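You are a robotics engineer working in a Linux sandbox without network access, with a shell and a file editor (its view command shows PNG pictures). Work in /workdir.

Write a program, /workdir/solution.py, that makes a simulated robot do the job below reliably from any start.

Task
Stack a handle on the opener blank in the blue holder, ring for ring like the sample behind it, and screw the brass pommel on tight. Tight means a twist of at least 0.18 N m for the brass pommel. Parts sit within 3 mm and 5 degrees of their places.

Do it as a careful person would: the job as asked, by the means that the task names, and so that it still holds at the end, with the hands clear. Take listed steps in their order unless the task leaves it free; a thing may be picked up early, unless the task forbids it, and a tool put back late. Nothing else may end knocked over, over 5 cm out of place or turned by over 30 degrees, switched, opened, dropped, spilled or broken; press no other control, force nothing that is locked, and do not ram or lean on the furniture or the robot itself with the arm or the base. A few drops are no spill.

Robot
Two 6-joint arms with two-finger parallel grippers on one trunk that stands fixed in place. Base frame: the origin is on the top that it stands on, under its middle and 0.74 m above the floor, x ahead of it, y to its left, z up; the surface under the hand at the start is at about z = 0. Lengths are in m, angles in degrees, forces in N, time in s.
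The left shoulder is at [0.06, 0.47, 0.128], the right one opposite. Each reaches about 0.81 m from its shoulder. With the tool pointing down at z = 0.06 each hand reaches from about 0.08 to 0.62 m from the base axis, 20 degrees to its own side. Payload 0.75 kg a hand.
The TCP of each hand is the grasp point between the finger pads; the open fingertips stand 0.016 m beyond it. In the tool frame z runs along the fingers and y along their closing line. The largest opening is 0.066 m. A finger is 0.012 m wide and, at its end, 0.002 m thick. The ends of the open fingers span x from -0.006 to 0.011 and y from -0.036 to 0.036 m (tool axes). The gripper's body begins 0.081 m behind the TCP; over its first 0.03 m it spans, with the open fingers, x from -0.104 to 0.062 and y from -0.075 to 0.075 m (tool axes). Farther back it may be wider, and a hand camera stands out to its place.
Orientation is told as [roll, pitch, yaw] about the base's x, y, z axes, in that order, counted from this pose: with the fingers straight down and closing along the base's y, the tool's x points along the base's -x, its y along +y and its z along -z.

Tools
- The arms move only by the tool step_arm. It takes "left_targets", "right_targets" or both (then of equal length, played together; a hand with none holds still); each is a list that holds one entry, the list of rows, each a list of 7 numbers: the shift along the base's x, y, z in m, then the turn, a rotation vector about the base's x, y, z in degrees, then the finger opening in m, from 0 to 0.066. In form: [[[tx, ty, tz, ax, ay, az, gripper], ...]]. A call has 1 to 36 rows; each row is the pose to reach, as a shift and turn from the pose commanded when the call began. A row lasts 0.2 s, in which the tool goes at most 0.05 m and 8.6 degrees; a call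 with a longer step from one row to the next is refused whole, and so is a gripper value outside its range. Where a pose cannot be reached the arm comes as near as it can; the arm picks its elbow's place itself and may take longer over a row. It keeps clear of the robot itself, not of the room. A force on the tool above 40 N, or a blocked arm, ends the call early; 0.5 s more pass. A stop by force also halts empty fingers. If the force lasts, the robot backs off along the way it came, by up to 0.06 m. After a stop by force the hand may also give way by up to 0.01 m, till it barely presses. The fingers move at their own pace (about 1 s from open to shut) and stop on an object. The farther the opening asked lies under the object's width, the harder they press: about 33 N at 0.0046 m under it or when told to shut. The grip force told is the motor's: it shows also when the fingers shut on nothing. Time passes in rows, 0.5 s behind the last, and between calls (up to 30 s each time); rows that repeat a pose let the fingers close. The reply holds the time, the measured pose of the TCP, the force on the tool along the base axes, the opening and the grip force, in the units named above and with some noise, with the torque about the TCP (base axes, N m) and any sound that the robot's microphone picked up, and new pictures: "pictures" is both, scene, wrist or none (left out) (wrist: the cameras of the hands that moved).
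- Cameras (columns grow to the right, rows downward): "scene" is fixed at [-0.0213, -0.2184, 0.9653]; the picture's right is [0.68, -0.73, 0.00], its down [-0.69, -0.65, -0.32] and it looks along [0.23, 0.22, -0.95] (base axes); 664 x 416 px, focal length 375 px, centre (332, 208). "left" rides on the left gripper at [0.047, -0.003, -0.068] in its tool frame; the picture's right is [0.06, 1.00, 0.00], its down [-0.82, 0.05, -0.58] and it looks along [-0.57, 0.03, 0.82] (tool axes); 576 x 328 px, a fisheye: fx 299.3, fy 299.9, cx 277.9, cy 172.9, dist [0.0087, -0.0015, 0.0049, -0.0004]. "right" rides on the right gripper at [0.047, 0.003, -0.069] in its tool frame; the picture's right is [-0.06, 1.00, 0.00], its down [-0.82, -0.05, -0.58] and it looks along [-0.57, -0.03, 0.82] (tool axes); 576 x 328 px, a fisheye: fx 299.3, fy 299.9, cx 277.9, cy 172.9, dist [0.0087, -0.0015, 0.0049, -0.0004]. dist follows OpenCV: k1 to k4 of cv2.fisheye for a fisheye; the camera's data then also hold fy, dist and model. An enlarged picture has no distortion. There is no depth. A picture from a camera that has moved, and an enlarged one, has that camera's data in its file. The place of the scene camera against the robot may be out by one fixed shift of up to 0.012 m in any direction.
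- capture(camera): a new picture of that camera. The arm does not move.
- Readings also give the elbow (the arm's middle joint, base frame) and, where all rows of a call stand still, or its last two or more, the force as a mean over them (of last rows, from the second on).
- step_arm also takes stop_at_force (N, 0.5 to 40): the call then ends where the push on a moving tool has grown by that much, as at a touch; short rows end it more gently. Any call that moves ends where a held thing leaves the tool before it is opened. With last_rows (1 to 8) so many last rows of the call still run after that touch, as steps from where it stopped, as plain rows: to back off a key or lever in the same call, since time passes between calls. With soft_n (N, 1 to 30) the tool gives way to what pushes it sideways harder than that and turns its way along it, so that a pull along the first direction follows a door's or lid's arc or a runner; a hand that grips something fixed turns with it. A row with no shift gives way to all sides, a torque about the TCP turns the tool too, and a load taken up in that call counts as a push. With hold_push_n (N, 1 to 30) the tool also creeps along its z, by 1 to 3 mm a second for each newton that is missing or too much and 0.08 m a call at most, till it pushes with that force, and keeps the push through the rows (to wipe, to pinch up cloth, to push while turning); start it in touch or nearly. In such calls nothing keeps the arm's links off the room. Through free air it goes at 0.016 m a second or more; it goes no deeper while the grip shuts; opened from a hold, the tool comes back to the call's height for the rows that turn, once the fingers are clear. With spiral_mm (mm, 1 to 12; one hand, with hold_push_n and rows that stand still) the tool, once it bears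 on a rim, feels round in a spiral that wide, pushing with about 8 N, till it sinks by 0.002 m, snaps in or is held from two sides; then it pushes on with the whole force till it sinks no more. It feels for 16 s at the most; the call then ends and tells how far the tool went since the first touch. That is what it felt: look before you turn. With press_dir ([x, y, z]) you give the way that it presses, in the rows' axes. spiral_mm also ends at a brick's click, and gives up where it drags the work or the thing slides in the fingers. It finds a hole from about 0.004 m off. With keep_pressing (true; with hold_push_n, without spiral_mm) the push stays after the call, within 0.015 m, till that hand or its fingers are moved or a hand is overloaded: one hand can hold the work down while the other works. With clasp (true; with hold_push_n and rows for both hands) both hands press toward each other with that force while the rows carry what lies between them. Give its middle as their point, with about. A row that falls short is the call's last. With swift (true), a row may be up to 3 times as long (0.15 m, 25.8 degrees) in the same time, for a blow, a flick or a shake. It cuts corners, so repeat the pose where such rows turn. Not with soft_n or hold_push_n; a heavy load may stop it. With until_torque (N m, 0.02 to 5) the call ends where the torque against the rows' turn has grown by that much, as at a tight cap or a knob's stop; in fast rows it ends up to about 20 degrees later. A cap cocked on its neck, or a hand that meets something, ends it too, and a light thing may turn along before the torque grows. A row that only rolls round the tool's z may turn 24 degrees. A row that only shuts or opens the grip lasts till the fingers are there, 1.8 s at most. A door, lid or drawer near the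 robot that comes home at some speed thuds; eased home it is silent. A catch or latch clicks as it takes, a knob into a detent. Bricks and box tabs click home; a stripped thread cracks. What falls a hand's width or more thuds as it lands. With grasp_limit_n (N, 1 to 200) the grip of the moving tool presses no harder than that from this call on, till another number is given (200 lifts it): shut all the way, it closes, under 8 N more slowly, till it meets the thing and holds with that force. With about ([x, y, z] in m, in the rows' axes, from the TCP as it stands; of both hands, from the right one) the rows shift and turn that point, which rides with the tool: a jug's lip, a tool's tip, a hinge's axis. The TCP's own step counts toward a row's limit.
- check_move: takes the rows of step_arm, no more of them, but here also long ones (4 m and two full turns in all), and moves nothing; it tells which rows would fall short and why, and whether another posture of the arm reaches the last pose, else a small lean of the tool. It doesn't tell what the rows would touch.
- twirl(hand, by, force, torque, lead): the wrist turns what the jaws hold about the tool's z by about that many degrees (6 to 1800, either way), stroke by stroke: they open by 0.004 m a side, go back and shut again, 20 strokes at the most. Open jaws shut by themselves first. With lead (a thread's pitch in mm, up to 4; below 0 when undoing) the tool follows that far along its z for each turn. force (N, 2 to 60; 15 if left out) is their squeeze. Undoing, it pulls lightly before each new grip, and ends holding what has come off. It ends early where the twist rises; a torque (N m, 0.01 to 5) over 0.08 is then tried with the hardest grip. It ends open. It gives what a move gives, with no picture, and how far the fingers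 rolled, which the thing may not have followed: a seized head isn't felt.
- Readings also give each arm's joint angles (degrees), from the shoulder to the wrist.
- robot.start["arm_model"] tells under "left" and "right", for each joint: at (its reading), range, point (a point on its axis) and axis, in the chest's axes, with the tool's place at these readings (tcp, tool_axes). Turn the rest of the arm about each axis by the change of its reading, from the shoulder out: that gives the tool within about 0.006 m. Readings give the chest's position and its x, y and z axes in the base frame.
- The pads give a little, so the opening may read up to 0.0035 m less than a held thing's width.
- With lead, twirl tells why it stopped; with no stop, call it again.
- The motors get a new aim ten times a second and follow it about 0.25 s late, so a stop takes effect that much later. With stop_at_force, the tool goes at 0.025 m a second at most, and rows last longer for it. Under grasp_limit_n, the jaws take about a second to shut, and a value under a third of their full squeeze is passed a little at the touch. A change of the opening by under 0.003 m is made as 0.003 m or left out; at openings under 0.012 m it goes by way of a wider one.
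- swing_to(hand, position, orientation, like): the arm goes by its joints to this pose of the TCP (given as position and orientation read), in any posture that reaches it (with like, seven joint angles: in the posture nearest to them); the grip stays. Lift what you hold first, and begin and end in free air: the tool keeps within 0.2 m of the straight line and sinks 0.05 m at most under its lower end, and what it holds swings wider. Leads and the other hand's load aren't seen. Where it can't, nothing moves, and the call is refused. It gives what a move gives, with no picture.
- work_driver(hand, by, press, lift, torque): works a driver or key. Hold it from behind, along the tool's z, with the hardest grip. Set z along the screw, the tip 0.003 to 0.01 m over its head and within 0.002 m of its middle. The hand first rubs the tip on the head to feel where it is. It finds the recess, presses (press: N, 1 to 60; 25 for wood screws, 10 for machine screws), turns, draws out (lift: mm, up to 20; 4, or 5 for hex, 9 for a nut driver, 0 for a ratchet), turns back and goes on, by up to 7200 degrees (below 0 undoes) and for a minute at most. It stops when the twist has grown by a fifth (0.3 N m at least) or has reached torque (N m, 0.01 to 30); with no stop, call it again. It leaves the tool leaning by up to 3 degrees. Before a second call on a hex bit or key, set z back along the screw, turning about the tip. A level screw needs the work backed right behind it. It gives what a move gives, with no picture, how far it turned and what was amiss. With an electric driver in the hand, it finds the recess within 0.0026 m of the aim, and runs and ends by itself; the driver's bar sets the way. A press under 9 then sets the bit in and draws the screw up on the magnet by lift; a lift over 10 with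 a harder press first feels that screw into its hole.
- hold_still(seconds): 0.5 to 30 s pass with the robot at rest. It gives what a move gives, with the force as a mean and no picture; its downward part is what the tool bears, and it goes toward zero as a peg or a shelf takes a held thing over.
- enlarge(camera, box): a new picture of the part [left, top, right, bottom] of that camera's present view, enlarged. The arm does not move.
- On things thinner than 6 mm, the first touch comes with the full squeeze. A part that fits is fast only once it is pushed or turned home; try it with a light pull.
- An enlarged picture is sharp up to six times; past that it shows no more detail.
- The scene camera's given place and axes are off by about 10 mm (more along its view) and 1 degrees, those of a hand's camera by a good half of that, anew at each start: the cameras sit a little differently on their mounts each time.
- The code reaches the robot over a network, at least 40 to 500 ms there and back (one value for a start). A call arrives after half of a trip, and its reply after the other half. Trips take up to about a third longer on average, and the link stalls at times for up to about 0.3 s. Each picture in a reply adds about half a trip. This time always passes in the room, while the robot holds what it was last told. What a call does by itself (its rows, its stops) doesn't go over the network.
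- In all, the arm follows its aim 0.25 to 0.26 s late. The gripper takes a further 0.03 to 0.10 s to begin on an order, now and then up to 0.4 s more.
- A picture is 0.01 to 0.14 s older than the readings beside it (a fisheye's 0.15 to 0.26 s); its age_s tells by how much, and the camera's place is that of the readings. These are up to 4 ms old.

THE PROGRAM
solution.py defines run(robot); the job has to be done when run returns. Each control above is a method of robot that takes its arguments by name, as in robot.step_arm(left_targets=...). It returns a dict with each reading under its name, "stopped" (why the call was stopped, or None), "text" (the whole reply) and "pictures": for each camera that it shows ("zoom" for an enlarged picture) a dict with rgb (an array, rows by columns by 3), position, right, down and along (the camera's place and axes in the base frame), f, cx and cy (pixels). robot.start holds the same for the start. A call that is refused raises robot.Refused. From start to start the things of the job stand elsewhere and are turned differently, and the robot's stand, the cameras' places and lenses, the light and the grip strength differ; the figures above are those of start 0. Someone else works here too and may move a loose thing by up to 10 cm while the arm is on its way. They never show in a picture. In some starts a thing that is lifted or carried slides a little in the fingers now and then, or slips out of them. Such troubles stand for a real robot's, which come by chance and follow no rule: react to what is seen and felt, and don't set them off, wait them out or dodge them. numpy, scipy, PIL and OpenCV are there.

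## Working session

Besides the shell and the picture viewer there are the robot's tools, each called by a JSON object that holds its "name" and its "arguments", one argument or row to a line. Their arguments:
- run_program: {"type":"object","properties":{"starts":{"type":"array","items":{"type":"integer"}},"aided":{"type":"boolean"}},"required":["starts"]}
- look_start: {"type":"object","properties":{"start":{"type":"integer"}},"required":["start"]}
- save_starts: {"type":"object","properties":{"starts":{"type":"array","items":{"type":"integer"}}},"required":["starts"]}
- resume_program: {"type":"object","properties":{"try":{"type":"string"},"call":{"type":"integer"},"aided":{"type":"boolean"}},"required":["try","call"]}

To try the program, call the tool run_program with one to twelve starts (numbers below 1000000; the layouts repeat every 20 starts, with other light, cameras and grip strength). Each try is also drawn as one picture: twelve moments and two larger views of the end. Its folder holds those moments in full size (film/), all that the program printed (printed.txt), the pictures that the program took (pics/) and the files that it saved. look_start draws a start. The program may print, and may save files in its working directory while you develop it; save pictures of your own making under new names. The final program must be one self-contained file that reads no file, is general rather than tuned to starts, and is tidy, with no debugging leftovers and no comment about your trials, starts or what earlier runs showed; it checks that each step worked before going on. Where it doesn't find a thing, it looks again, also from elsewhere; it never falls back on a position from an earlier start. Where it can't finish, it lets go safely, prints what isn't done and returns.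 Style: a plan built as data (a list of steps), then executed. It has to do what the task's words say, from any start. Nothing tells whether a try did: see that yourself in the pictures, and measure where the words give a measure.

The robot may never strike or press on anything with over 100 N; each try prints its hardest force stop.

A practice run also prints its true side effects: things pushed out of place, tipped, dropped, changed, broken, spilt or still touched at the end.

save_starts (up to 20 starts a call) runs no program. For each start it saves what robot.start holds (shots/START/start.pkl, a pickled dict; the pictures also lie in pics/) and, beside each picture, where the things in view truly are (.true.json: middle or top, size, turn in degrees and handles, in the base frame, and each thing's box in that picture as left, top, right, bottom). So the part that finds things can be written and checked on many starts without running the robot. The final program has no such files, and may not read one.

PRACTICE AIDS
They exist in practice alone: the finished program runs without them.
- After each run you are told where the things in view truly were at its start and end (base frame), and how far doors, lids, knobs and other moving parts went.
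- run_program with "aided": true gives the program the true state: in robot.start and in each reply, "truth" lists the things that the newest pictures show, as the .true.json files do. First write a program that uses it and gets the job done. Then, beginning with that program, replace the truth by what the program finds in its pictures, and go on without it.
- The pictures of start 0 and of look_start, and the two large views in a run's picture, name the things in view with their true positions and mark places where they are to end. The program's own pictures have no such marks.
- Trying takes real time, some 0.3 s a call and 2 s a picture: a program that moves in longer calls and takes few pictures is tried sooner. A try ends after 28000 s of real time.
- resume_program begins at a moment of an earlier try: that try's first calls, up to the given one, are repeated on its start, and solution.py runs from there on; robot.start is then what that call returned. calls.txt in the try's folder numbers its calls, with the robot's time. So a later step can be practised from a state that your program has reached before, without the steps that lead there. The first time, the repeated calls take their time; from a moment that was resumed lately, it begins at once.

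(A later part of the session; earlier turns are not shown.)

View /workdir/tmp/m.png

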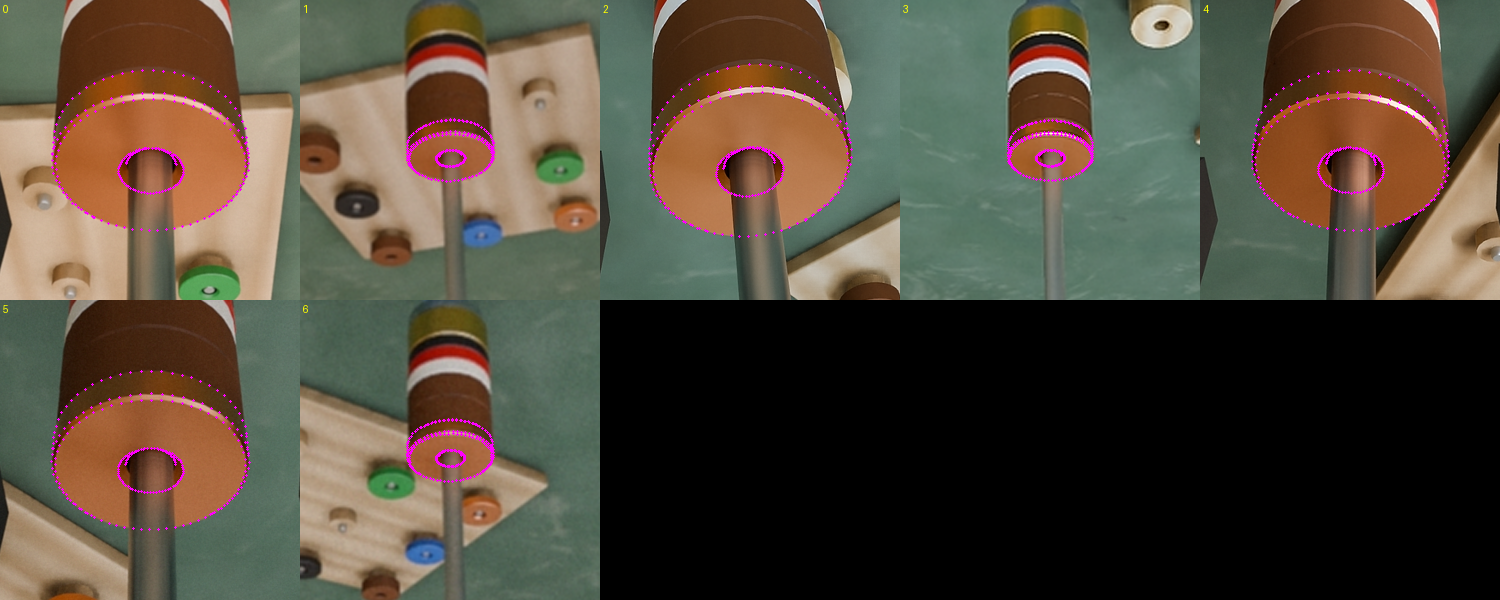

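```bash
cd /workdir; wc -l src/p*.py; grep -n "def has_face_of" -A32 src/p7*.py; grep -n "def tops_stack" -A75 src/p7*.py
```

```text
    17 src/p0_head.py
   128 src/p1_geometry.py
   182 src/p2_view.py
    59 src/p3_kin.py
   179 src/p4_things.py
    62 src/p5_find.py
   258 src/p6_arm.py
   402 src/p7_bench.py
   312 src/p8_survey.py
   314 src/p9_hands.py
   381 src/pa_build.py
  2294 total
341:def has_face_of(view, level, kind, pose, rivals=()):
342-    """Whether the top of a part at this pose has this kind's colour, shaded or not, rather than a rival kind's."""
343-    face = face_tone(view, level, pose, HEIGHT[kind] * (0.35 if kind == POMMEL else 0.5))
344-    return (min(misfit(face + [0, 0, shadow], FACES[kind]) for shadow in (0, 0.25, 0.5)) < 30
345-            and all(misfit(face, FACES[kind]) <= misfit(face, FACES[rival]) for rival in rivals))
346-
347-
348-def tops_stack(view, level, kind, bench, drift=0):
349-    """Whether the picture shows one more ring, of this kind, lying on the stack."""
350-    middle = bench.holder[0] + drift + (bench.stack_top + HEIGHT[kind] / 2) * UP
351-    fit = best_of(view.fits_near(part_outline(kind), (middle, np.eye(3)), UPRIGHT_SPREAD, 0.008))
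352-    miss = fit.pose[0] - middle
353-    return (fit.support > 0.62 and norm(miss[:2]) < 0.008 and abs(miss[2]) < 0.0045
354-            and has_face_of(view, level, kind, fit.pose, bench.stacked[-1:] if HEIGHT[kind] < 0.006 else ()))
355-
356-
357-def unrolled(view, pose, heights):
358-    """The front of an upright handle, laid out flat: a row of colours for each of these heights."""
359-    eye = place(invert(pose), view.pose[0])
360-    angle, z = np.meshgrid(np.arctan2(eye[1], eye[0]) + np.linspace(-0.8, 0.8, 25), heights)
361-    return view.sample(view.project(place(pose, np.stack([RADIUS * np.cos(angle), RADIUS * np.sin(angle), z], -1))))
362-
363-
364-def unlikeness(colours, kind):
365-    """How unlike the flank of this kind of part each of these colours is."""
366-    tones, usual = tone_of(colours + 25, 0), tone_of(np.add(STACKED_COLOURS[kind], 25), 0)
367-    hue, saturation, brightness = (tones - usual).T
368-    hue = 2 * np.sin(np.radians(hue) / 2) * np.sqrt(tones[:, 1] * usual[1])
369-    gloss = 0.55 if kind in METALS else 0.25
370-    return np.log1p((hue / 0.07) ** 2 + (saturation / 0.14) ** 2 + (brightness / gloss) ** 2)
371-
372-
373-def readings_of(front, heights):
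348:def tops_stack(view, level, kind, bench, drift=0):
349-    """Whether the picture shows one more ring, of this kind, lying on the stack."""
350-    middle = bench.holder[0] + drift + (bench.stack_top + HEIGHT[kind] / 2) * UP
351-    fit = best_of(view.fits_near(part_outline(kind), (middle, np.eye(3)), UPRIGHT_SPREAD, 0.008))
352-    miss = fit.pose[0] - middle
353-    return (fit.support > 0.62 and norm(miss[:2]) < 0.008 and abs(miss[2]) < 0.0045
354-            and has_face_of(view, level, kind, fit.pose, bench.stacked[-1:] if HEIGHT[kind] < 0.006 else ()))
355-
356-
357-def unrolled(view, pose, heights):
358-    """The front of an upright handle, laid out flat: a row of colours for each of these heights."""
359-    eye = place(invert(pose), view.pose[0])
360-    angle, z = np.meshgrid(np.arctan2(eye[1], eye[0]) + np.linspace(-0.8, 0.8, 25), heights)
361-    return view.sample(view.project(place(pose, np.stack([RADIUS * np.cos(angle), RADIUS * np.sin(angle), z], -1))))
362-
363-
364-def unlikeness(colours, kind):
365-    """How unlike the flank of this kind of part each of these colours is."""
366-    tones, usual = tone_of(colours + 25, 0), tone_of(np.add(STACKED_COLOURS[kind], 25), 0)
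367-    hue, saturation, brightness = (tones - usual).T
368-    hue = 2 * np.sin(np.radians(hue) / 2) * np.sqrt(tones[:, 1] * usual[1])
369-    gloss = 0.55 if kind in METALS else 0.25
370-    return np.log1p((hue / 0.07) ** 2 + (saturation / 0.14) ** 2 + (brightness / gloss) ** 2)
371-
372-
373-def readings_of(front, heights):
374-    """The likely ways to read a handle's front by its colours and seams: doubts, and kinds from the bottom up."""
375-    unlike = {kind: unlikeness(np.median(front, axis=1), kind) for kind in HEIGHT}
376-    change = np.median(np.linalg.norm(np.gradient(np.log(front + 15), axis=0), axis=2), axis=1)
377-    seamless = 15 * np.clip(1.25 - cv2.dilate(change, np.ones(3)).ravel() / 0.06, 0, 1)
378-    broken = np.clip(change / 0.05 - 1, 0, 2)
379-    begun = [{(): ((z - SHOULDER_TOP - 0.001) / 0.0012) ** 2} if z < SHOULDER_TOP + 0.005 else {} for z in heights]
380-    for row, z in enumerate(heights):
381-        for kinds, (kind, height) in product(sorted(begun[row], key=begun[row].get)[:2], HEIGHT.items()):
382-            rows, read = round(height / (heights[1] - heights[0])), (*kinds, kind)
383-            doubt = begun[row][kinds] + seamless[row] * bool(kinds)
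384-            if kind == POMMEL and abs(z - ROD_TOP + 0.008) < 0.0055:
385-                yield doubt + 20 * unlike[kind][row + 3:row + 20].mean() + broken[row + 4:row + 16].sum(), read
386-            elif kind != POMMEL and row + rows + 1 < len(heights):
387-                doubt += rows * unlike[kind][row + 2:row + rows - 3].mean() + broken[row + 4:row + rows - 4].sum()
388-                for slip in (-1, 0, 1):
389-                    ends = begun[row + rows + slip]
390-                    ends[read] = min(ends.get(read, np.inf), doubt + 3 * abs(slip))
391-
392-
393-def read_handle(view, pose, stock):
394-    """The kinds of a finished handle's parts from the bottom up, most likely from this stock; None in doubt."""
395-    heights = np.arange(SHOULDER_TOP - 0.004, ROD_TOP + 0.012, 0.0005)
396-    gains = TABLE_COLOUR / np.median(table_pixels(view), axis=0).clip(1)
397-    front = unrolled(view, pose, heights) * gains ** 0.7 * gains[1] ** 0.3
398-    readings = sorted((doubt + 5 * sum((Counter(kinds) - Counter(stock)).values()), kinds)
399-                      for light in (0.8, 1, 1.25, 1.55) for doubt, kinds in readings_of(light * front, heights))
400-    doubt, kinds = readings[0]
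401-    rival = next(other for other, read in readings if read != kinds)
402-    return kinds if doubt < min(230, rival - 4) else None
```

```bash
cd /workdir/dev; cat rs.py; echo ------; cat d28.py; echo -----; cat build.sh; cat ed.py
```

```text
"""regression of tops_stack"""
from dv import *
n=0
for d in cases('tops'):
    v=mkview(d['view']); b=Bench([]); b.holder=d['holder']; b.stacked=d['stacked']; n+=1
    r=tops_stack(v,d['level'],d['kind'],b,d['top']-b.holder[0]-b.stack_top*UP)
    if bool(r)!=bool(d['out']): print(d['run'],d['i'],d['kind'],d['stacked'][-1:],d['side'],'old',d['out'],'new',r)
print(n)
------
from dv import *
ims=[];S={}
for d in cases('tops','03[1-6]*'):
    v=mkview(d['view']); kind=d['kind']; middle=d['top']+HEIGHT[kind]/2*UP
    fits=v.fits_near(part_outline(kind),(middle,np.eye(3)),UPRIGHT_SPREAD,0.008); fit=best_of(fits); miss=fit.pose[0]-middle
    face=face_tone(v,d['level'],fit.pose,HEIGHT[kind]/2); S.setdefault(kind,[]).append(fit.support)
    if not d['out'] or fit.support<.66 or abs(miss[2])>.0037:
        print(len(ims),d['run'],d['i'],kind,d['out'],d['side'],'s%.2f'%fit.support,mm(miss),face.round(2),'misfit %.1f rival %.1f'%(misfit(face,FACES[kind]),misfit(face,FACES[d['stacked'][-1]]) if d['stacked'] else -1),[round(float(f.support),2) for f in fits])
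        ims.append(show(v,part_outline(kind),fit.pose,300,60))
for k in S: print(k,np.percentile(S[k],[0,5,50]).round(2))
mont(ims,'/workdir/tmp/m.png',5,300)
-----
#!/bin/bash
# build.sh [extra files...] -> solution.py
cd /workdir; cat src/p*.py "$@" > solution.py; python3 -m py_compile solution.py && wc -l solution.py
def sub(f,a,b,n=1):
    f='/workdir/src/'+f if '/' not in f else f
    import glob
    f=glob.glob(f+'*')[0]
    s=open(f).read(); assert s.count(a)>=1,(f,a); assert n is None or s.count(a)==n,(f,a,s.count(a)); open(f,'w').write(s.replace(a,b))
def between(f,a,b,new):
    import glob
    f=glob.glob('/workdir/src/'+f+'*')[0]
    s=open(f).read(); i=s.index(a); j=s.index(b,i+1) if b else len(s); open(f,'w').write(s[:i]+new+s[j:])
```

```bash
cd /workdir; cat src/p9*.py
```

```text
# ---------------------------------------------------------------- taking parts up

RING_TILTS = (20, 26, 32, 38, 45, 54, 63)
ANY_TILTS = (0, -20, -40, -55, *RING_TILTS, 130, -130)
RING_TURNS = (0, 15, -15, 30, -30, 50, -50, 90, -90)
POMMEL_TURNS = (145, 130, 115, 90, 60, 30, 0, -45, -90)
BACK_OFF = 0.035
# Leaning farther than this, the gripper's body would reach the table before the fingers.
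MOST_LEAN = np.radians(39)


@dataclass
class Grasp:
    cost: float
    arm: Arm
    part: Part
    pose: tuple
    opening: float
    tilts: tuple

    @property
    def hover(self):
        return shifted(self.pose, -BACK_OFF * self.pose[1][:, 2])


@lru_cache
def holds(kind, tilt):
    """Ways to have a part between the pads with the tool tilted against its axis: cost, and its middle."""
    half = HEIGHT[kind] / 2
    flank = np.linspace(-half, 0.001 if kind == POMMEL else half, 21)
    ways = []
    for across, deep in product((0.004, 0.007) if tilt else (0.0015,), np.arange(0.003, 0.0225, 0.001)):
        x, z = across - flank * np.sin(np.radians(tilt)), deep - flank * np.cos(np.radians(tilt))
        low, high, _ = finger_section(FINGERTIP - z)
        touch = ((z < FINGERTIP) & (x > low) & (x < high)).mean() * np.ptp(flank)
        overhang = (FINGERTIP - deep) * np.cos(np.radians(tilt)) - half
        if touch > 0.0028 and overhang < (0.006 if tilt else -0.002):
            cost = (2 * (1 - touch / np.ptp(flank)) + 60 * max(0, overhang - 0.002)
                    + 0.3 * (across > 0.005) + max(0, abs(tilt) - RING_TILTS[0]) / 12)
            ways.append((cost, np.array([across, 0, deep])))
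    return ways


def upright(load, yaw):
    """The tool's attitude, at this heading, that stands a held part upright."""
    axes = attitude(yaw, 0)
    return swing(axes @ load.axis, UP) @ axes


def underside(load):
    return load.pose[0] - load.axis * HEIGHT[load.kind] / 2


def is_square(load):
    """Whether a held part can be turned on the rod, if it has to be, by rolling the tool."""
    return load.kind != POMMEL or degrees_between(load.axis, -UP) < 4


def carrying(load, axes, point):
    """The tool's pose that has the middle of the held part's underside at this point."""
    return point - axes @ underside(load), axes


def resting(load, yaw):
    """The tool's pose that has the held part touch the table at the origin, as nearly upright as can be."""
    lean = turn_of(swing(attitude(yaw, 0) @ load.axis, UP))
    axes = turn(unit(lean) * min(norm(lean), MOST_LEAN)) @ attitude(yaw, 0)
    return Part(load.kind, (ORIGIN[0], axes @ load.pose[1])).half_height * UP - axes @ load.pose[0], axes


class Hands(Survey):
    """Takes parts up and sets them down."""

    def __init__(self, robot):
        super().__init__(robot)
        self.failed_grasps = []
        self.misses = 0

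    def failed_attitudes(self, part):
        return [grasp.pose[1] for grasp in self.failed_grasps if norm(grasp.part.pose[0] - part.pose[0]) < 0.02]

    def rod_end(self, arm):
        """Where the rod's end is by this arm's reckoning."""
        return self.bench.tip if arm.rod_drift is None else self.bench.tip + arm.rod_drift

    def rod_approach(self, arm, load, elbows=(50, 38, 24)):
        """The heading at which an arm best brings a load to the rod, and where it hovers to see both; or None."""
        obstacles, tip = self.bench.obstacles(), self.rod_end(arm)
        turns = POMMEL_TURNS if load.kind == POMMEL else RING_TURNS
        turns = turns[self.misses % 3:] + turns[:self.misses % 3]
        above, margin = (0.027, 0.028) if arm.rod_drift is None else (0.017, 0.023)
        for elbow, turned in product(np.radians(elbows), turns):
            yaw = arm.bearing(tip) + turned
            axes = upright(load, yaw)
            eye = axes @ (arm.mount[0] - underside(load))
            aside = max(0, margin - above * (norm(eye[:2]) - RADIUS) / max(eye[2], 0.01))
            hover = carrying(load, axes, tip + above * UP - aside * unit(eye * [1, 1, 0]))
            q = np.array([arm.linkage.inverse(pose) for pose in (hover, carrying(load, axes, tip + 0.004 * UP))])
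            in_reach = arm.can_take(q).all() and q[:, 2].min() > elbow
            if in_reach and clearance(arm.body(q[0], 0.03), obstacles)[0] > 0.008:
                return yaw, hover
        return None

    def rod_tilts(self, kind):
        """For each arm, the tilts of the tool with which it can bring such a part to the rod, with reach to spare."""
        for elbow in (52, 42, 30, 24):
            tilts = {arm: [tilt for tilt in ((0,) if kind == POMMEL else RING_TILTS) if self.rod_approach(
                arm, Part(kind, (np.array([0.002, 0, 0.01]), attitude(0, tilt).T)), [elbow])] for arm in self.arms}
            if any(tilts.values()):
                return tilts
        raise Setback(f"neither hand can bring a {kind} to the rod")

    def best_grasp(self, arm, part, tilts):
        """The cheapest grasp of a part that the arm can take without touching anything else, or None."""
        centre = part.pose[0]
        first_yaw = arm.bearing(centre) if part.level else heading(part.axis)
        axes = [part.axis] if part.level or part.kind == POMMEL else [part.axis, -part.axis]
        options, failures = [], self.failed_attitudes(part)
        for axis, yaw, tilt in product(axes, first_yaw + np.arange(0, 360, 12), tilts):
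            frame = swing(UP, axis) @ attitude(yaw, tilt)
            awkward = abs((heading(-frame[:, 0]) - arm.bearing(centre) + 180) % 360 - 180) / 100
            awkward += 1.5 * sum(np.sum(frame * failed) > 2.8 for failed in failures)
            if frame[2, 2] < -0.5:
                options += [(cost + awkward + dearer, centre - frame @ middle, frame, opening)
                            for cost, middle in holds(part.kind, tilt)
                            for dearer, opening in ((0, 0.042), (0.4, 0.034))]
        options.sort(key=lambda option: option[0])
        obstacles, best = self.bench.obstacles(without=part), None
        for first in range(0, len(options), 120):
            if best is not None and best.cost < options[first][0] + 0.1:
                break
            costs, positions, frames, openings = map(np.array, zip(*options[first:first + 120]))
            q, q_mid, q_hover = (arm.linkage.inverse((positions - back * frames[..., 2], frames))
                                 for back in (0, 0.012, BACK_OFF))
            for opening in np.unique(openings):
                rows = np.flatnonzero((openings == opening) & arm.can_take(q) & arm.can_take(q_hover))
                if len(rows):
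                    room = np.min([clearance(arm.body(at[rows], gap), obstacles) - spare for at, gap, spare in (
                        (q, opening, 0), (q, 2 * RADIUS, 0), (q_mid, opening, 0), (q_hover, opening, 0.004))], axis=0)
                    total = np.where(room > 0, costs[rows] + 500 * np.maximum(0, 0.0033 - room), np.inf)
                    k = rows[total.argmin()]
                    if total.min() < (np.inf if best is None else best.cost):
                        best = Grasp(total.min(), arm, part, (positions[k], frames[k]), opening, tilts)
        return best

    def choose(self, parts, tilts):
        """The best grasp of any of these parts, with the tilts that each arm may use; or None."""
        best = None
        for arm, part in sorted(product(filter(tilts.get, self.arms), parts), key=lambda pair: self.detour(*pair)):
            if best is None or self.detour(arm, part) + 0.5 < best[0]:
                grasp = self.best_grasp(arm, part, tilts[arm])
                if grasp is not None and (best is None or grasp.cost + self.detour(arm, part) < best[0]):
                    best = grasp.cost + self.detour(arm, part), grasp

    def detour(self, arm, part):
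        """What speaks against this arm's taking this part, other than the grasp itself."""
        far = max(0, norm(part.pose[0] - arm.told.shoulder) - 0.4)
        return 10 * far + 0.5 * arm.parked + 0.1 * max(0, part.doubt[part.kind]) + len(self.failed_attitudes(part))

    def next_grasp(self, kind, rod_tilts):
        """A grasp that suits the rod, or else any. A stray part comes first, as it may lie on another."""
        if kind in self.last_seen or not self.bench.parts_of(kind):
            self.search(kind, thorough=not self.bench.parts_of(kind))
        parts = self.bench.parts_of(kind)
        for among in ([part for part in parts if part.strayed and len(self.failed_attitudes(part)) < 3], parts):
            grasp = (self.choose([part for part in among if part.level or kind != POMMEL], rod_tilts)
                     or self.choose(among, dict.fromkeys(self.arms, ANY_TILTS)))
            if grasp is not None:
                self.vain_searches = 0
                return grasp
        self.bench.parts = [part for part in self.bench.parts if part.kind != kind]
        self.vain_searches += 1
        raise (Setback if self.vain_searches < 5 else Impasse)(f"no {kind} is found within reach")

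    def recognise(self, arm, view, part):
        """A part as it lies in a close picture, or one of its kind close by; or None, noting what is there instead."""
        kind, centre, others = part.kind, part.pose[0], []
        spots = Overhead(view, arm.level, np.r_[centre[:2], part.top], 0.05).spot_parts() if part.level else []
        for spot in sorted(spots, key=lambda spot: norm(spot - centre))[:3]:
            other = identify(view, arm.level, spot, self.bench)
            if other is not None and other.kind == kind:
                pose = confirm_level(view, other)
                if pose is None:
                    return find_any_way_up(view, arm.level, kind, other.pose[0], 0.016)
                return replace(other, pose=pose)
            if other is not None and norm(other.pose[0] - centre) < 0.02:
                others.append(other)
        found = find_stray(view, arm.level, kind, centre, centre)
        for other in others:
            same_place = found is not None and norm(other.pose[0] - found.pose[0]) < 0.012
            if same_place and other.doubt[other.kind] < found.doubt[kind] - 3:
                found = None
            if found is None or not same_place:
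                self.bench.note(other)
        return found

    def inspect(self, arm, part):
        """Look at a part from close by; return it as it lies, and learn how far the arm is out there."""
        bench, kind = self.bench, part.kind
        view = arm.look(part.pose[0], 105)
        bench.cover(view, place(invert(view.pose), part.pose[0])[2] - RADIUS)
        bench.parts.remove(part)
        found = self.recognise(arm, view, part)
        if found is None:
            self.last_seen[kind] = part.pose[0]
            raise Setback(f"the {kind} isn't where it was")
        if not found.level:
            lowest = found.half_height + arm.drift[2]
            found.pose = on_sight(view, found.pose[0], max(found.pose[0][2], lowest)), found.pose[1]
        drift = found.pose[0] - part.pose[0]
        if not (found.level and part.level and norm(drift) < 0.017):
            rise = found.pose[0][2] - bench.resting_height(kind, found.pose[0])
            drift = rise * UP if found.level and abs(rise) < 0.005 else arm.drift * UP
        found.pose, found.strayed, arm.drift = shifted(found.pose, -drift), part.strayed, drift
        bench.parts = [other for other in bench.parts
                       if other.kind != kind or norm(other.pose[0] - found.pose[0]) > 0.015]
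        bench.parts.append(found)
        return found

    def hover(self, grasp):
        """Bring the hand over a part, and return the grasp that suits it as it is seen to lie from there."""
        arm, part = grasp.arm, grasp.part
        for _ in range(4):
            self.travel(arm, arm.linkage.inverse(grasp.hover), grasp.opening)
            part = self.inspect(arm, part)
            grasp = self.best_grasp(arm, part, grasp.tilts)
            if grasp is None:
                raise Setback(f"the {part.kind} can't be reached as it lies")
            grasp.pose = shifted(grasp.pose, arm.drift)
            change = difference(grasp.hover, arm.tool)
            if norm(change[:3]) < 0.016 and norm(change[3:]) < np.radians(15):
                return grasp
        raise Setback(f"the {part.kind} doesn't keep its place")

    def pick(self, planned):
        """Take a part up, after a close look at it."""
        self.failed_grasps.append(planned)
        self.failed_grasps[-1] = grasp = self.hover(planned)
        arm, part = grasp.arm, grasp.part
        seen = shifted(part.pose, arm.drift)
        middle, near = place(invert(grasp.pose), seen[0]), shifted(grasp.pose, 0.002 * UP)
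        arm.opening, self.last_seen[part.kind] = grasp.opening, part.pose[0]
        self.bench.parts.remove(part)
        try:
            arm.slide(shifted(grasp.pose, -0.018 * grasp.pose[1][:, 2]), near, step=0.009)
            if not arm.settle(near, middle, 0.0015, 0.0012):
                raise Setback(f"the fingers didn't get down to the {part.kind}")
            arm.steer(grasp.pose, middle)
            arm.jaws(0)
            if not 0.021 < arm.gap < 0.028:
                raise Setback(f"the fingers didn't close on the {part.kind}")
        except Setback:
            arm.jaws(grasp.opening)
            arm.slide(grasp.hover)
            raise
        position, axes = compose(invert(arm.tool), seen)
        axis = axes[:, 2] * (1 if part.kind == POMMEL else -np.sign(axes[2, 2]))
        arm.load = Part(part.kind, (position * [1, 0, 1], swing(UP, unit(axis * [1, 0, 1]))), part.doubt)
        arm.slide(shifted(arm.tool, 0.03 * UP), step=0.01)
        del self.last_seen[part.kind], self.failed_grasps[-1]

    def free_place(self, arm, takers):
        """The tool's pose that rests the held part on a free piece of table within these arms' reach."""
        obstacles, load = self.bench.obstacles(), arm.load
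        points = self.bench.holder[0] + lattice(np.arange(-0.26, 0.27, 0.02), np.arange(-0.3, 0.31, 0.02), [0])
        room = clearance((points[:, None] + 0.002 * UP, np.zeros(1)), obstacles[1:])
        reaches = [np.linalg.norm(points - one.told.shoulder, axis=1) for one in (arm, *takers)]
        away = np.linalg.norm((points - arm.tool[0])[:, :2], axis=1)
        costs = outside(np.array(reaches), 0.3, 0.42).max(0) + 0.05 * away - 3 * room.clip(max=0.06)
        for point, turned in product(points[np.argsort(costs)[:30]], (0, 40, -40)):
            pose = shifted(resting(load, arm.bearing(point) + turned), point)
            q = np.array([arm.linkage.inverse(shifted(pose, height * UP)) for height in (0.005, 0.03)])
            if arm.can_take(q).all() and clearance(arm.body(q, 0.042), obstacles[1:]).min() > 0.012:
                return pose
        raise Setback(f"there is no free place for the {load.kind}")

    def set_down(self, arm, takers=()):
        """Put the held part on the table, as nearly upright as the hand can."""
        pose, load = self.free_place(arm, takers), arm.load
        overhang = max(0, -place(pose, finger_points(arm.gap, 1))[:, 2].min())
        touch = shifted(pose, (overhang + arm.drift[2]) * UP)
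        self.travel(arm, arm.linkage.inverse(shifted(touch, 0.03 * UP)))
        with suppress(Halt):
            arm.slide(shifted(touch, 0.006 * UP), step=0.008)
            arm.slide(shifted(touch, -0.002 * UP), step=0.003)
        x, y, _ = place(arm.tool, load.pose[0])
        axes = pose[1] @ load.pose[1]
        lies = standing(x, y, z=HEIGHT[load.kind] / 2) if axes[2, 2] > 0.7 else (np.array([x, y, RADIUS]), axes)
        self.bench.parts.append(Part(load.kind, lies, load.doubt, strayed=True))
        arm.load = None
        arm.jaws(0.042)
        arm.slide(shifted(arm.tool, -BACK_OFF * arm.tool[1][:, 2]))

    def fetch(self, kind):
        """Return an arm that holds such a part in a way that it can be put on the rod."""
        for arm in self.arms:
            if arm.load is not None:
                if arm.load.kind == kind and self.fit_for_rod(arm):
                    return arm
                self.set_down(arm)
        tilts = self.rod_tilts(kind)
        taker = next(filter(tilts.get, self.nearest_arms(self.bench.tip)))
        for _ in range(3):
            grasp = self.next_grasp(kind, tilts)
            self.pick(grasp)
            if grasp.tilts is not ANY_TILTS:
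                return grasp.arm
            self.set_down(grasp.arm, [taker])
        raise Setback(f"the {kind} can't be taken for the rod")

    def fit_for_rod(self, arm):
        return is_square(arm.load) and self.misses % 4 != 3 and self.rod_approach(arm, arm.load) is not None
```

```bash
cd /workdir; cat src/pa*.py
```

```text
# ---------------------------------------------------------------- building the handle

# Twists in N m; the doubt covers the friction and the noise in the wrist's reading.
SEATING_TWIST, TIGHT, TWIST_DOUBT, SPARE_TWIST, AMPLE_TWIST = 0.1, 0.18, 0.06, 0.02, 0.28
PITCH, MOST_TURNS = 0.001, 6
FIRM_GAP, AJAR = 0.0235, 0.04
POMMEL_IN_HAND = np.array([0.0018, 0, 0.0098])


class Job(Hands):
    """The steps of the job."""

    def __init__(self, robot):
        super().__init__(robot)
        self.pattern = ()
        self.screwer = self.pommel = None
        self.seated = False
        self.loose_places, self.twists = [], []

    def read_sample(self):
        """Place the sample from afar, then read its rings from different sides until two readings agree."""
        bench, readings = self.bench, []
        for distance, turned in ((0.36, 0), *((0.26, turned) for turned in (0, 25, -25, 45, -45))):
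            arm, view = self.face(bench.sample[0], lambda arm: heading(bench.sample[1][:, 0]) + turned, distance)
            pose = view and self.sight(arm, view, SAMPLE, bench.sample)
            if pose is not None:
                bench.sample, bench.sample_doubt = pose, 0
                kinds = read_handle(view, pose, bench.stock)
                if kinds and kinds in readings:
                    self.pattern = kinds
                    return
                readings.append(kinds)
        if not readings:
            bench.sample = self.find_anew(SAMPLE, bench.sample)
        raise Setback("the sample can't be read")

    def measure_load(self, arm, view, trusted=False):
        """Find how the part now lies in the fingers; a trusted pose yields only to one that fits far better."""
        outline, expected = part_outline(arm.load.kind), compose(arm.tool, arm.load.pose)
        edges, best = edges_of(arm.load.kind, view), None
        for pitch, depth in product((0, 0.2, -0.2, 0.45, -0.45), (0, 0.004, -0.004)):
            start = nudged(expected, np.r_[depth * unit(expected[0] - view.pose[0]), pitch * arm.tool[1][:, 1]])
            fit = edges.fit(outline, edges.align(outline, start, 0.008)[0], [0.003] * 3 + [0.1] * 3)
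            if best is None or fit.support > best.support + 0.02:
                best = fit
            if best.support > 0.7:
                break
        if best.support < 0.45:
            raise Setback(f"the {arm.load.kind} doesn't show in the fingers")
        if arm.load.kind == POMMEL:
            square = best.pose[0], arm.tool[1] @ TOOL_DOWN
            fit = best_of(edges.fits_near(outline, square, [0.003] * 3 + [0.001] * 3, 0.003, (0.002, -0.002)))
            if fit.support > best.support - 0.07 or degrees_between(best.pose[1][:, 2], square[1][:, 2]) < 7:
                best = fit
        if trusted:
            known = edges.fit(outline, expected, [0.0002] * 3 + [0.005] * 3)
            best = known if known.support > best.support - 0.2 else best
        arm.load = replace(arm.load, pose=compose(invert(arm.tool), best.pose))
        view.cover(place(best.pose, outline(place(invert(best.pose), view.pose[0]))[0]), 2)

    def measure_tip(self, arm, view):
        """Find the rod's end; the blank has some play in its holder."""
        outline, expected = tip_outline(ROD_TOP - self.bench.stack_top), (self.rod_end(arm), np.eye(3))

        def merit(fit):
            return fit.support * min(1, fit.seen + 0.55)

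        fits = view.fits_near(outline, expected, UPRIGHT_SPREAD, 0.012, (0, 0.005, -0.005, 0.01, -0.01))
        likeliest = max(fits, key=merit).pose
        for rise in np.arange(-0.012, 0.021, 0.004):
            fits += view.fits_near(outline, shifted(likeliest, rise * UP), UPRIGHT_SPREAD, 0.002, [0])
        fit = max(fits, key=merit)
        arm.rod_drift = fit.pose[0] - self.bench.tip
        if fit.support < 0.72 or fit.seen < 0.9 or norm(arm.rod_drift) > 0.022:
            arm.rod_drift = None
            raise Setback("the rod's end doesn't show")

    def line_up(self, arm):
        """Bring the held part just over the rod's end; return the tool's attitude there."""
        for look in range(3):
            approach = self.rod_approach(arm, arm.load)
            if approach is None:
                raise Setback(f"the {arm.load.kind} can't be brought to the rod as it is held")
            yaw, hover = approach
            change = difference(hover, arm.tool)
            if look and norm(change[:3]) < 0.016 and norm(change[3:]) < np.radians(10):
                break
            self.travel(arm, arm.linkage.inverse(hover), hold=2)
            view = arm.look((self.rod_end(arm) + place(arm.tool, arm.load.pose[0])) / 2, 100)
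            self.measure_load(arm, view)
            self.measure_tip(arm, view)
        if not is_square(arm.load):
            raise Setback("the pommel has turned in the fingers")
        axes = upright(arm.load, yaw)
        near = carrying(arm.load, axes, self.rod_end(arm) + 0.0045 * UP)
        arm.slide(shifted(near, 0.005 * UP), near, step=0.007)
        if not arm.settle(near, underside(arm.load), 0.0007, 0.002):
            raise Setback(f"the {arm.load.kind} doesn't come to rest over the rod")
        return axes

    def enter(self, arm, depth):
        """Put the held part's hole over the rod's end, this deep."""
        self.misses += 1
        axes, load, tip = self.line_up(arm), arm.load, self.rod_end(arm)
        entered = carrying(load, axes, tip - depth * UP)
        try:
            arm.slide(entered, step=0.004)
            if arm.miss(entered, underside(load))[2] > depth - 0.004:
                arm.steer(entered, underside(load))
            self.measure_load(arm, arm.look(place(arm.tool, load.pose[0]), 90), trusted=True)
            sunk = (tip - place(arm.tool, underside(arm.load)))[2]
            if sunk < 0.0025 or degrees_between(load.axis, arm.load.axis) > 9:
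                raise Setback(f"the {load.kind} caught on the rod's end")
        except Setback:
            arm.slide(shifted(arm.tool, 0.025 * UP), step=0.008)
            raise
        self.misses = 0

    def lower(self, arm):
        """Guide the ring down the rod as far as the fingers may go, let it go and return a picture of the stack."""
        bench, load, axes = self.bench, arm.load, arm.tool[1]
        points = bench.holder[0] + np.arange(bench.stack_top + 0.002, ROD_TOP - 0.006, 0.001)[:, None] * UP
        q = arm.linkage.inverse((points - axes @ underside(load), np.tile(axes, (len(points), 1, 1))))
        barred = ~arm.can_take(q) | (clearance(arm.body(q, 0.022), bench.obstacles()) < 0.002)
        arm.load = None
        if not barred[-1:].all():
            with suppress(Halt):
                lowest = points[np.flatnonzero(barred).max(initial=-1) + 1]
                arm.slide(carrying(load, axes, lowest + arm.rod_drift), step=0.011)
        arm.jaws(AJAR)
        view = arm.look(bench.holder[0] + arm.rod_drift + (bench.stack_top + HEIGHT[load.kind]) * UP, 90)
        arm.slide(shifted(arm.tool, 0.035 * unit(axes[:, 0] * [1, 1, 0]) + 0.012 * UP), step=0.02)
        return view

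    def view_handle(self, turned):
        """A picture of the handle from the side, with its pose taken from the holder, and its light; or None twice."""
        holder = self.bench.holder
        arm, view = self.face(holder[0], lambda arm: arm.bearing(holder[0]) + turned)
        pose = view and self.sight(arm, view, HOLDER, holder)
        if pose is None:
            return None, None
        view.pose = shifted(view.pose, holder[0] - pose[0])
        return view, arm.level

    def has_landed(self, kind):
        """Whether a ring that left the fingers at the rod lies on the stack."""
        bench = self.bench
        if kind not in self.last_seen or norm((self.last_seen[kind] - bench.tip)[:2]) > 0.04:
            return False
        views = (self.view_handle(turned) for turned in (0, 40, -40))
        return any(tops_stack(view, level, kind, bench) for view, level in views if view)

    def stack(self, kind):
        """Put a ring on the rod and see that it lies on the stack."""
        bench = self.bench
        if not self.has_landed(kind):
            arm = self.fetch(kind)
            self.enter(arm, 0.006)
            self.last_seen[kind] = bench.tip
            view = self.lower(arm)
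            if not tops_stack(view, arm.level, kind, bench, arm.rod_drift):
                raise Setback(f"the {kind} doesn't show on the stack")
        del self.last_seen[kind]
        bench.stacked.append(kind)

    def roll_range(self, arm):
        """The last joint's angles between which the hand can turn on the spot."""
        angles = np.radians(np.arange(-165, 166, 15))
        q = np.c_[np.tile(arm.q[:5], (len(angles), 1)), angles]
        obstacles = self.bench.obstacles()
        room = clearance(arm.body(q, AJAR), obstacles[obstacles[:, -1] > 0.21])
        barred = angles[room < min(0.02, np.median(room))]
        return barred[barred < arm.q[5]].max(initial=-np.pi) + 0.3, barred[barred > arm.q[5]].min(initial=np.pi) - 0.3

    def find_pommel(self, arm):
        """Find the pommel on the rod, between or below the open fingers; tell whether it is there."""
        outline, expected = part_outline(POMMEL), (self.pommel, np.eye(3))
        for attempt in range(2):
            if attempt:
                arm.slide(shifted(arm.tool, 0.008 * UP), step=0.004)
            view = arm.look(self.pommel, 90)
            fits = view.yellowness.fits_near(outline, expected, [0.005, 0.005, 0.002] + [0.001] * 3, 0.012,
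                                             (0, 0.002, -0.002, 0.005, -0.005, 0.009, -0.009, 0.013, -0.013))
            fit = max(fits, key=lambda fit: fit.support - min(0.15, 30 * abs(fit.pose[0][2] - self.pommel[2])))
            if fit.support > 0.5 and has_face_of(view, arm.level, POMMEL, fit.pose):
                self.pommel = fit.pose[0]
                return True
        return False

    def grip_pommel(self, arm):
        """Centre the open hand on the pommel and grip."""
        axes = attitude(heading(-arm.tool[1][:, 0]), 0)
        arm.opening = AJAR
        if not arm.settle((self.pommel - axes @ POMMEL_IN_HAND, axes), POMMEL_IN_HAND, 0.0011, 0.0011):
            raise Setback("the hand doesn't come to rest round the pommel")
        arm.jaws(0)
        if not FIRM_GAP < arm.gap < 0.028:
            self.wind_back(arm)
            raise Setback("the fingers didn't close on the pommel")

    def wind_back(self, arm):
        """Let the pommel go and turn the hand back, after a miss to other flutes; tell whether the pommel is there."""
        arm.jaws(AJAR)
        arm.roll(self.roll_range(arm)[0] + np.radians(10) * (self.misses % 3) - arm.q[5], 23)
        return self.find_pommel(arm)

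    def stroke(self, arm):
        """Turn the gripped pommel as far as the wrist goes or till it seats; return by how many turns."""
        start = arm.q[5]
        try:
            arm.roll(np.clip(self.roll_range(arm)[1] - start, 0, np.radians(320)), 9, until_torque=SEATING_TWIST)
            self.seated = arm.gap < FIRM_GAP
        except Halt:
            self.seated = True
        turns = (arm.q[5] - start) / (2 * np.pi)
        self.pommel = self.pommel - PITCH * turns * UP
        return turns

    def return_to_pommel(self):
        """Whether the pommel that was let go at the rod is on it after all; if so, the open hand goes round it."""
        arm = self.screwer
        approach = arm and self.rod_approach(arm, Part(POMMEL, (POMMEL_IN_HAND, TOOL_DOWN)))
        if not approach or any(one.load for one in self.arms):
            return False
        self.travel(arm, arm.linkage.inverse(shifted(approach[1], 0.008 * UP)), AJAR, hold=2)
        self.pommel, axes = self.rod_end(arm) + 0.003 * UP, arm.tool[1]
        if not self.find_pommel(arm):
            return False
        round_it = self.pommel - axes @ POMMEL_IN_HAND, axes
        arm.slide(shifted(round_it, 0.02 * UP), round_it, step=0.007)
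        return self.wind_back(arm)

    def start_pommel(self):
        """Set the pommel on the rod, start it on its thread and see that it stays there."""
        if self.return_to_pommel():
            return
        arm = self.fetch(POMMEL)
        self.enter(arm, 0.007)
        self.pommel, self.last_seen[POMMEL] = place(arm.tool, arm.load.pose[0]), self.bench.tip
        self.screwer, arm.load = arm, None
        self.stroke(arm)
        if not self.wind_back(arm):
            self.withdraw(arm)
            raise Setback("the pommel doesn't show on the rod")

    def run_down(self):
        """Turn the pommel, stroke by stroke, till it seats."""
        arm, turns = self.screwer, 0
        while not self.seated:
            if turns > MOST_TURNS:
                raise Setback("the pommel doesn't seat")
            self.loose_places.append(self.pommel)
            self.grip_pommel(arm)
            turns += max(0.15, self.stroke(arm))
            self.wind_back(arm)

    def tighten(self):
        """Turn the seated pommel on in small steps, till the twist is ample or the fingers begin to slip.

        The first grips are asked for some twist to spare.
        """
        self.run_down()
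        arm, felt = self.screwer, [0.0]
        self.grip_pommel(arm)
        with suppress(Halt):
            while len(felt) < 15 and max(felt) - 0.05 < felt[-1] < AMPLE_TWIST and arm.gap > FIRM_GAP:
                before = arm.twist
                arm.roll(np.radians(3), 4)
                felt.append((before + arm.twist) / 2)
        self.twists.append(max(felt))
        if max(self.twists) < TIGHT + TWIST_DOUBT + SPARE_TWIST * (len(self.twists) < 3):
            self.seated, self.misses = max(felt) > SEATING_TWIST, self.misses + 1
            self.wind_back(arm)
            raise Setback(f"the twist rose to only {max(felt):.2f} N m")

    def straighten(self):
        """See that the twist hasn't left the blank wedged aslant in its holder, or stand it up."""
        arm = self.screwer
        if not self.wind_back(arm):
            raise Setback("the pommel doesn't show on the rod")
        lean = (self.pommel - np.median(self.loose_places or [self.rod_end(arm)], axis=0)) * [1, 1, 0]
        if norm(lean) > 0.002:
            self.grip_pommel(arm)
            self.pommel = self.pommel - lean - 0.001 * UP
            arm.slide((self.pommel - arm.tool[1] @ POMMEL_IN_HAND, arm.tool[1]), step=0.002)
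            raise Setback(f"the handle leant by {1000 * norm(lean):.0f} mm")
        self.withdraw(arm)

    def compare(self):
        """See from the side that the handle reads like the sample."""
        views, stock = (self.view_handle(turned)[0] for turned in (0, 40, -40)), [*self.bench.stock, POMMEL]
        if not any(read_handle(view, self.bench.holder, stock) == self.pattern for view in views if view):
            raise Setback("the handle doesn't look like the sample")

    def withdraw(self, arm):
        """Open a hand and lift it off whatever it was round."""
        arm.jaws(max(AJAR, arm.opening))
        arm.slide(shifted(arm.tool, 0.025 * UP))

    def clear_hands(self):
        """Set down what the hands may still hold, and park them."""
        for arm in sorted(self.arms, key=lambda arm: arm.parked):
            if arm.load is not None:
                self.set_down(arm)
            elif arm is self.screwer and norm(arm.tool[0] - self.rod_end(arm)) < 0.03:
                self.withdraw(arm)
            self.park(arm)

    def recover(self):
        """Take stock after a setback."""
        for arm in self.arms:
            if arm.load is not None and arm.gap < 0.02:
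                self.last_seen[arm.load.kind] = arm.tool[0]
                arm.load = None


# ---------------------------------------------------------------- the plan

@dataclass(frozen=True)
class Step:
    aim: str
    action: object
    arguments: tuple = ()
    attempts: int = 3


def looking_plan(job):
    return [
        Step("check the hand cameras", job.seat_cameras),
        Step("find the boards, the holder and the sample", job.find_fixtures),
        Step("look over the left board", job.survey_with, ("left",)),
        Step("look over the right board", job.survey_with, ("right",)),
        Step("read the sample", job.read_sample),
    ]


def building_plan(job):
    rings = job.pattern[:-1]
    return [
        *(Step(f"stack ring {number} ({kind})", job.stack, (kind,), 20) for number, kind in enumerate(rings, 1)),
        Step("start the pommel on the rod", job.start_pommel, attempts=20),
        Step("screw the pommel down", job.run_down, attempts=5),
        Step("tighten the pommel", job.tighten, attempts=8),
        Step("leave the handle upright", job.straighten, attempts=4),
        Step("compare the handle with the sample", job.compare, attempts=2),
    ]


def attempt(job, step):
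    """Try a step as often as it takes and may; tell whether it is done."""
    for _ in range(step.attempts):
        try:
            step.action(*step.arguments)
            return True
        except (Setback, job.robot.Refused, ValueError, cv2.error) as setback:
            print(f"{step.aim}: {setback}")
            job.recover()
            if isinstance(setback, Impasse):
                break
    return False


def execute(job, plan):
    """Do the steps in their order; return the aims of those left undone."""
    return [step.aim for step in dropwhile(lambda step: attempt(job, step), plan)]


def run(robot):
    job = Job(robot)
    undone = execute(job, looking_plan(job))
    if undone:
        undone += ["stack the rings", "screw the pommel on"]
    else:
        undone = execute(job, building_plan(job))
    undone += execute(job, [Step("clear the hands", job.clear_hands)])
    if undone:
        print("Not done: " + "; ".join(undone))
    else:
        print(f"The handle is stacked and its pommel is tight; the wrist read {max(job.twists):.2f} N m.")
```

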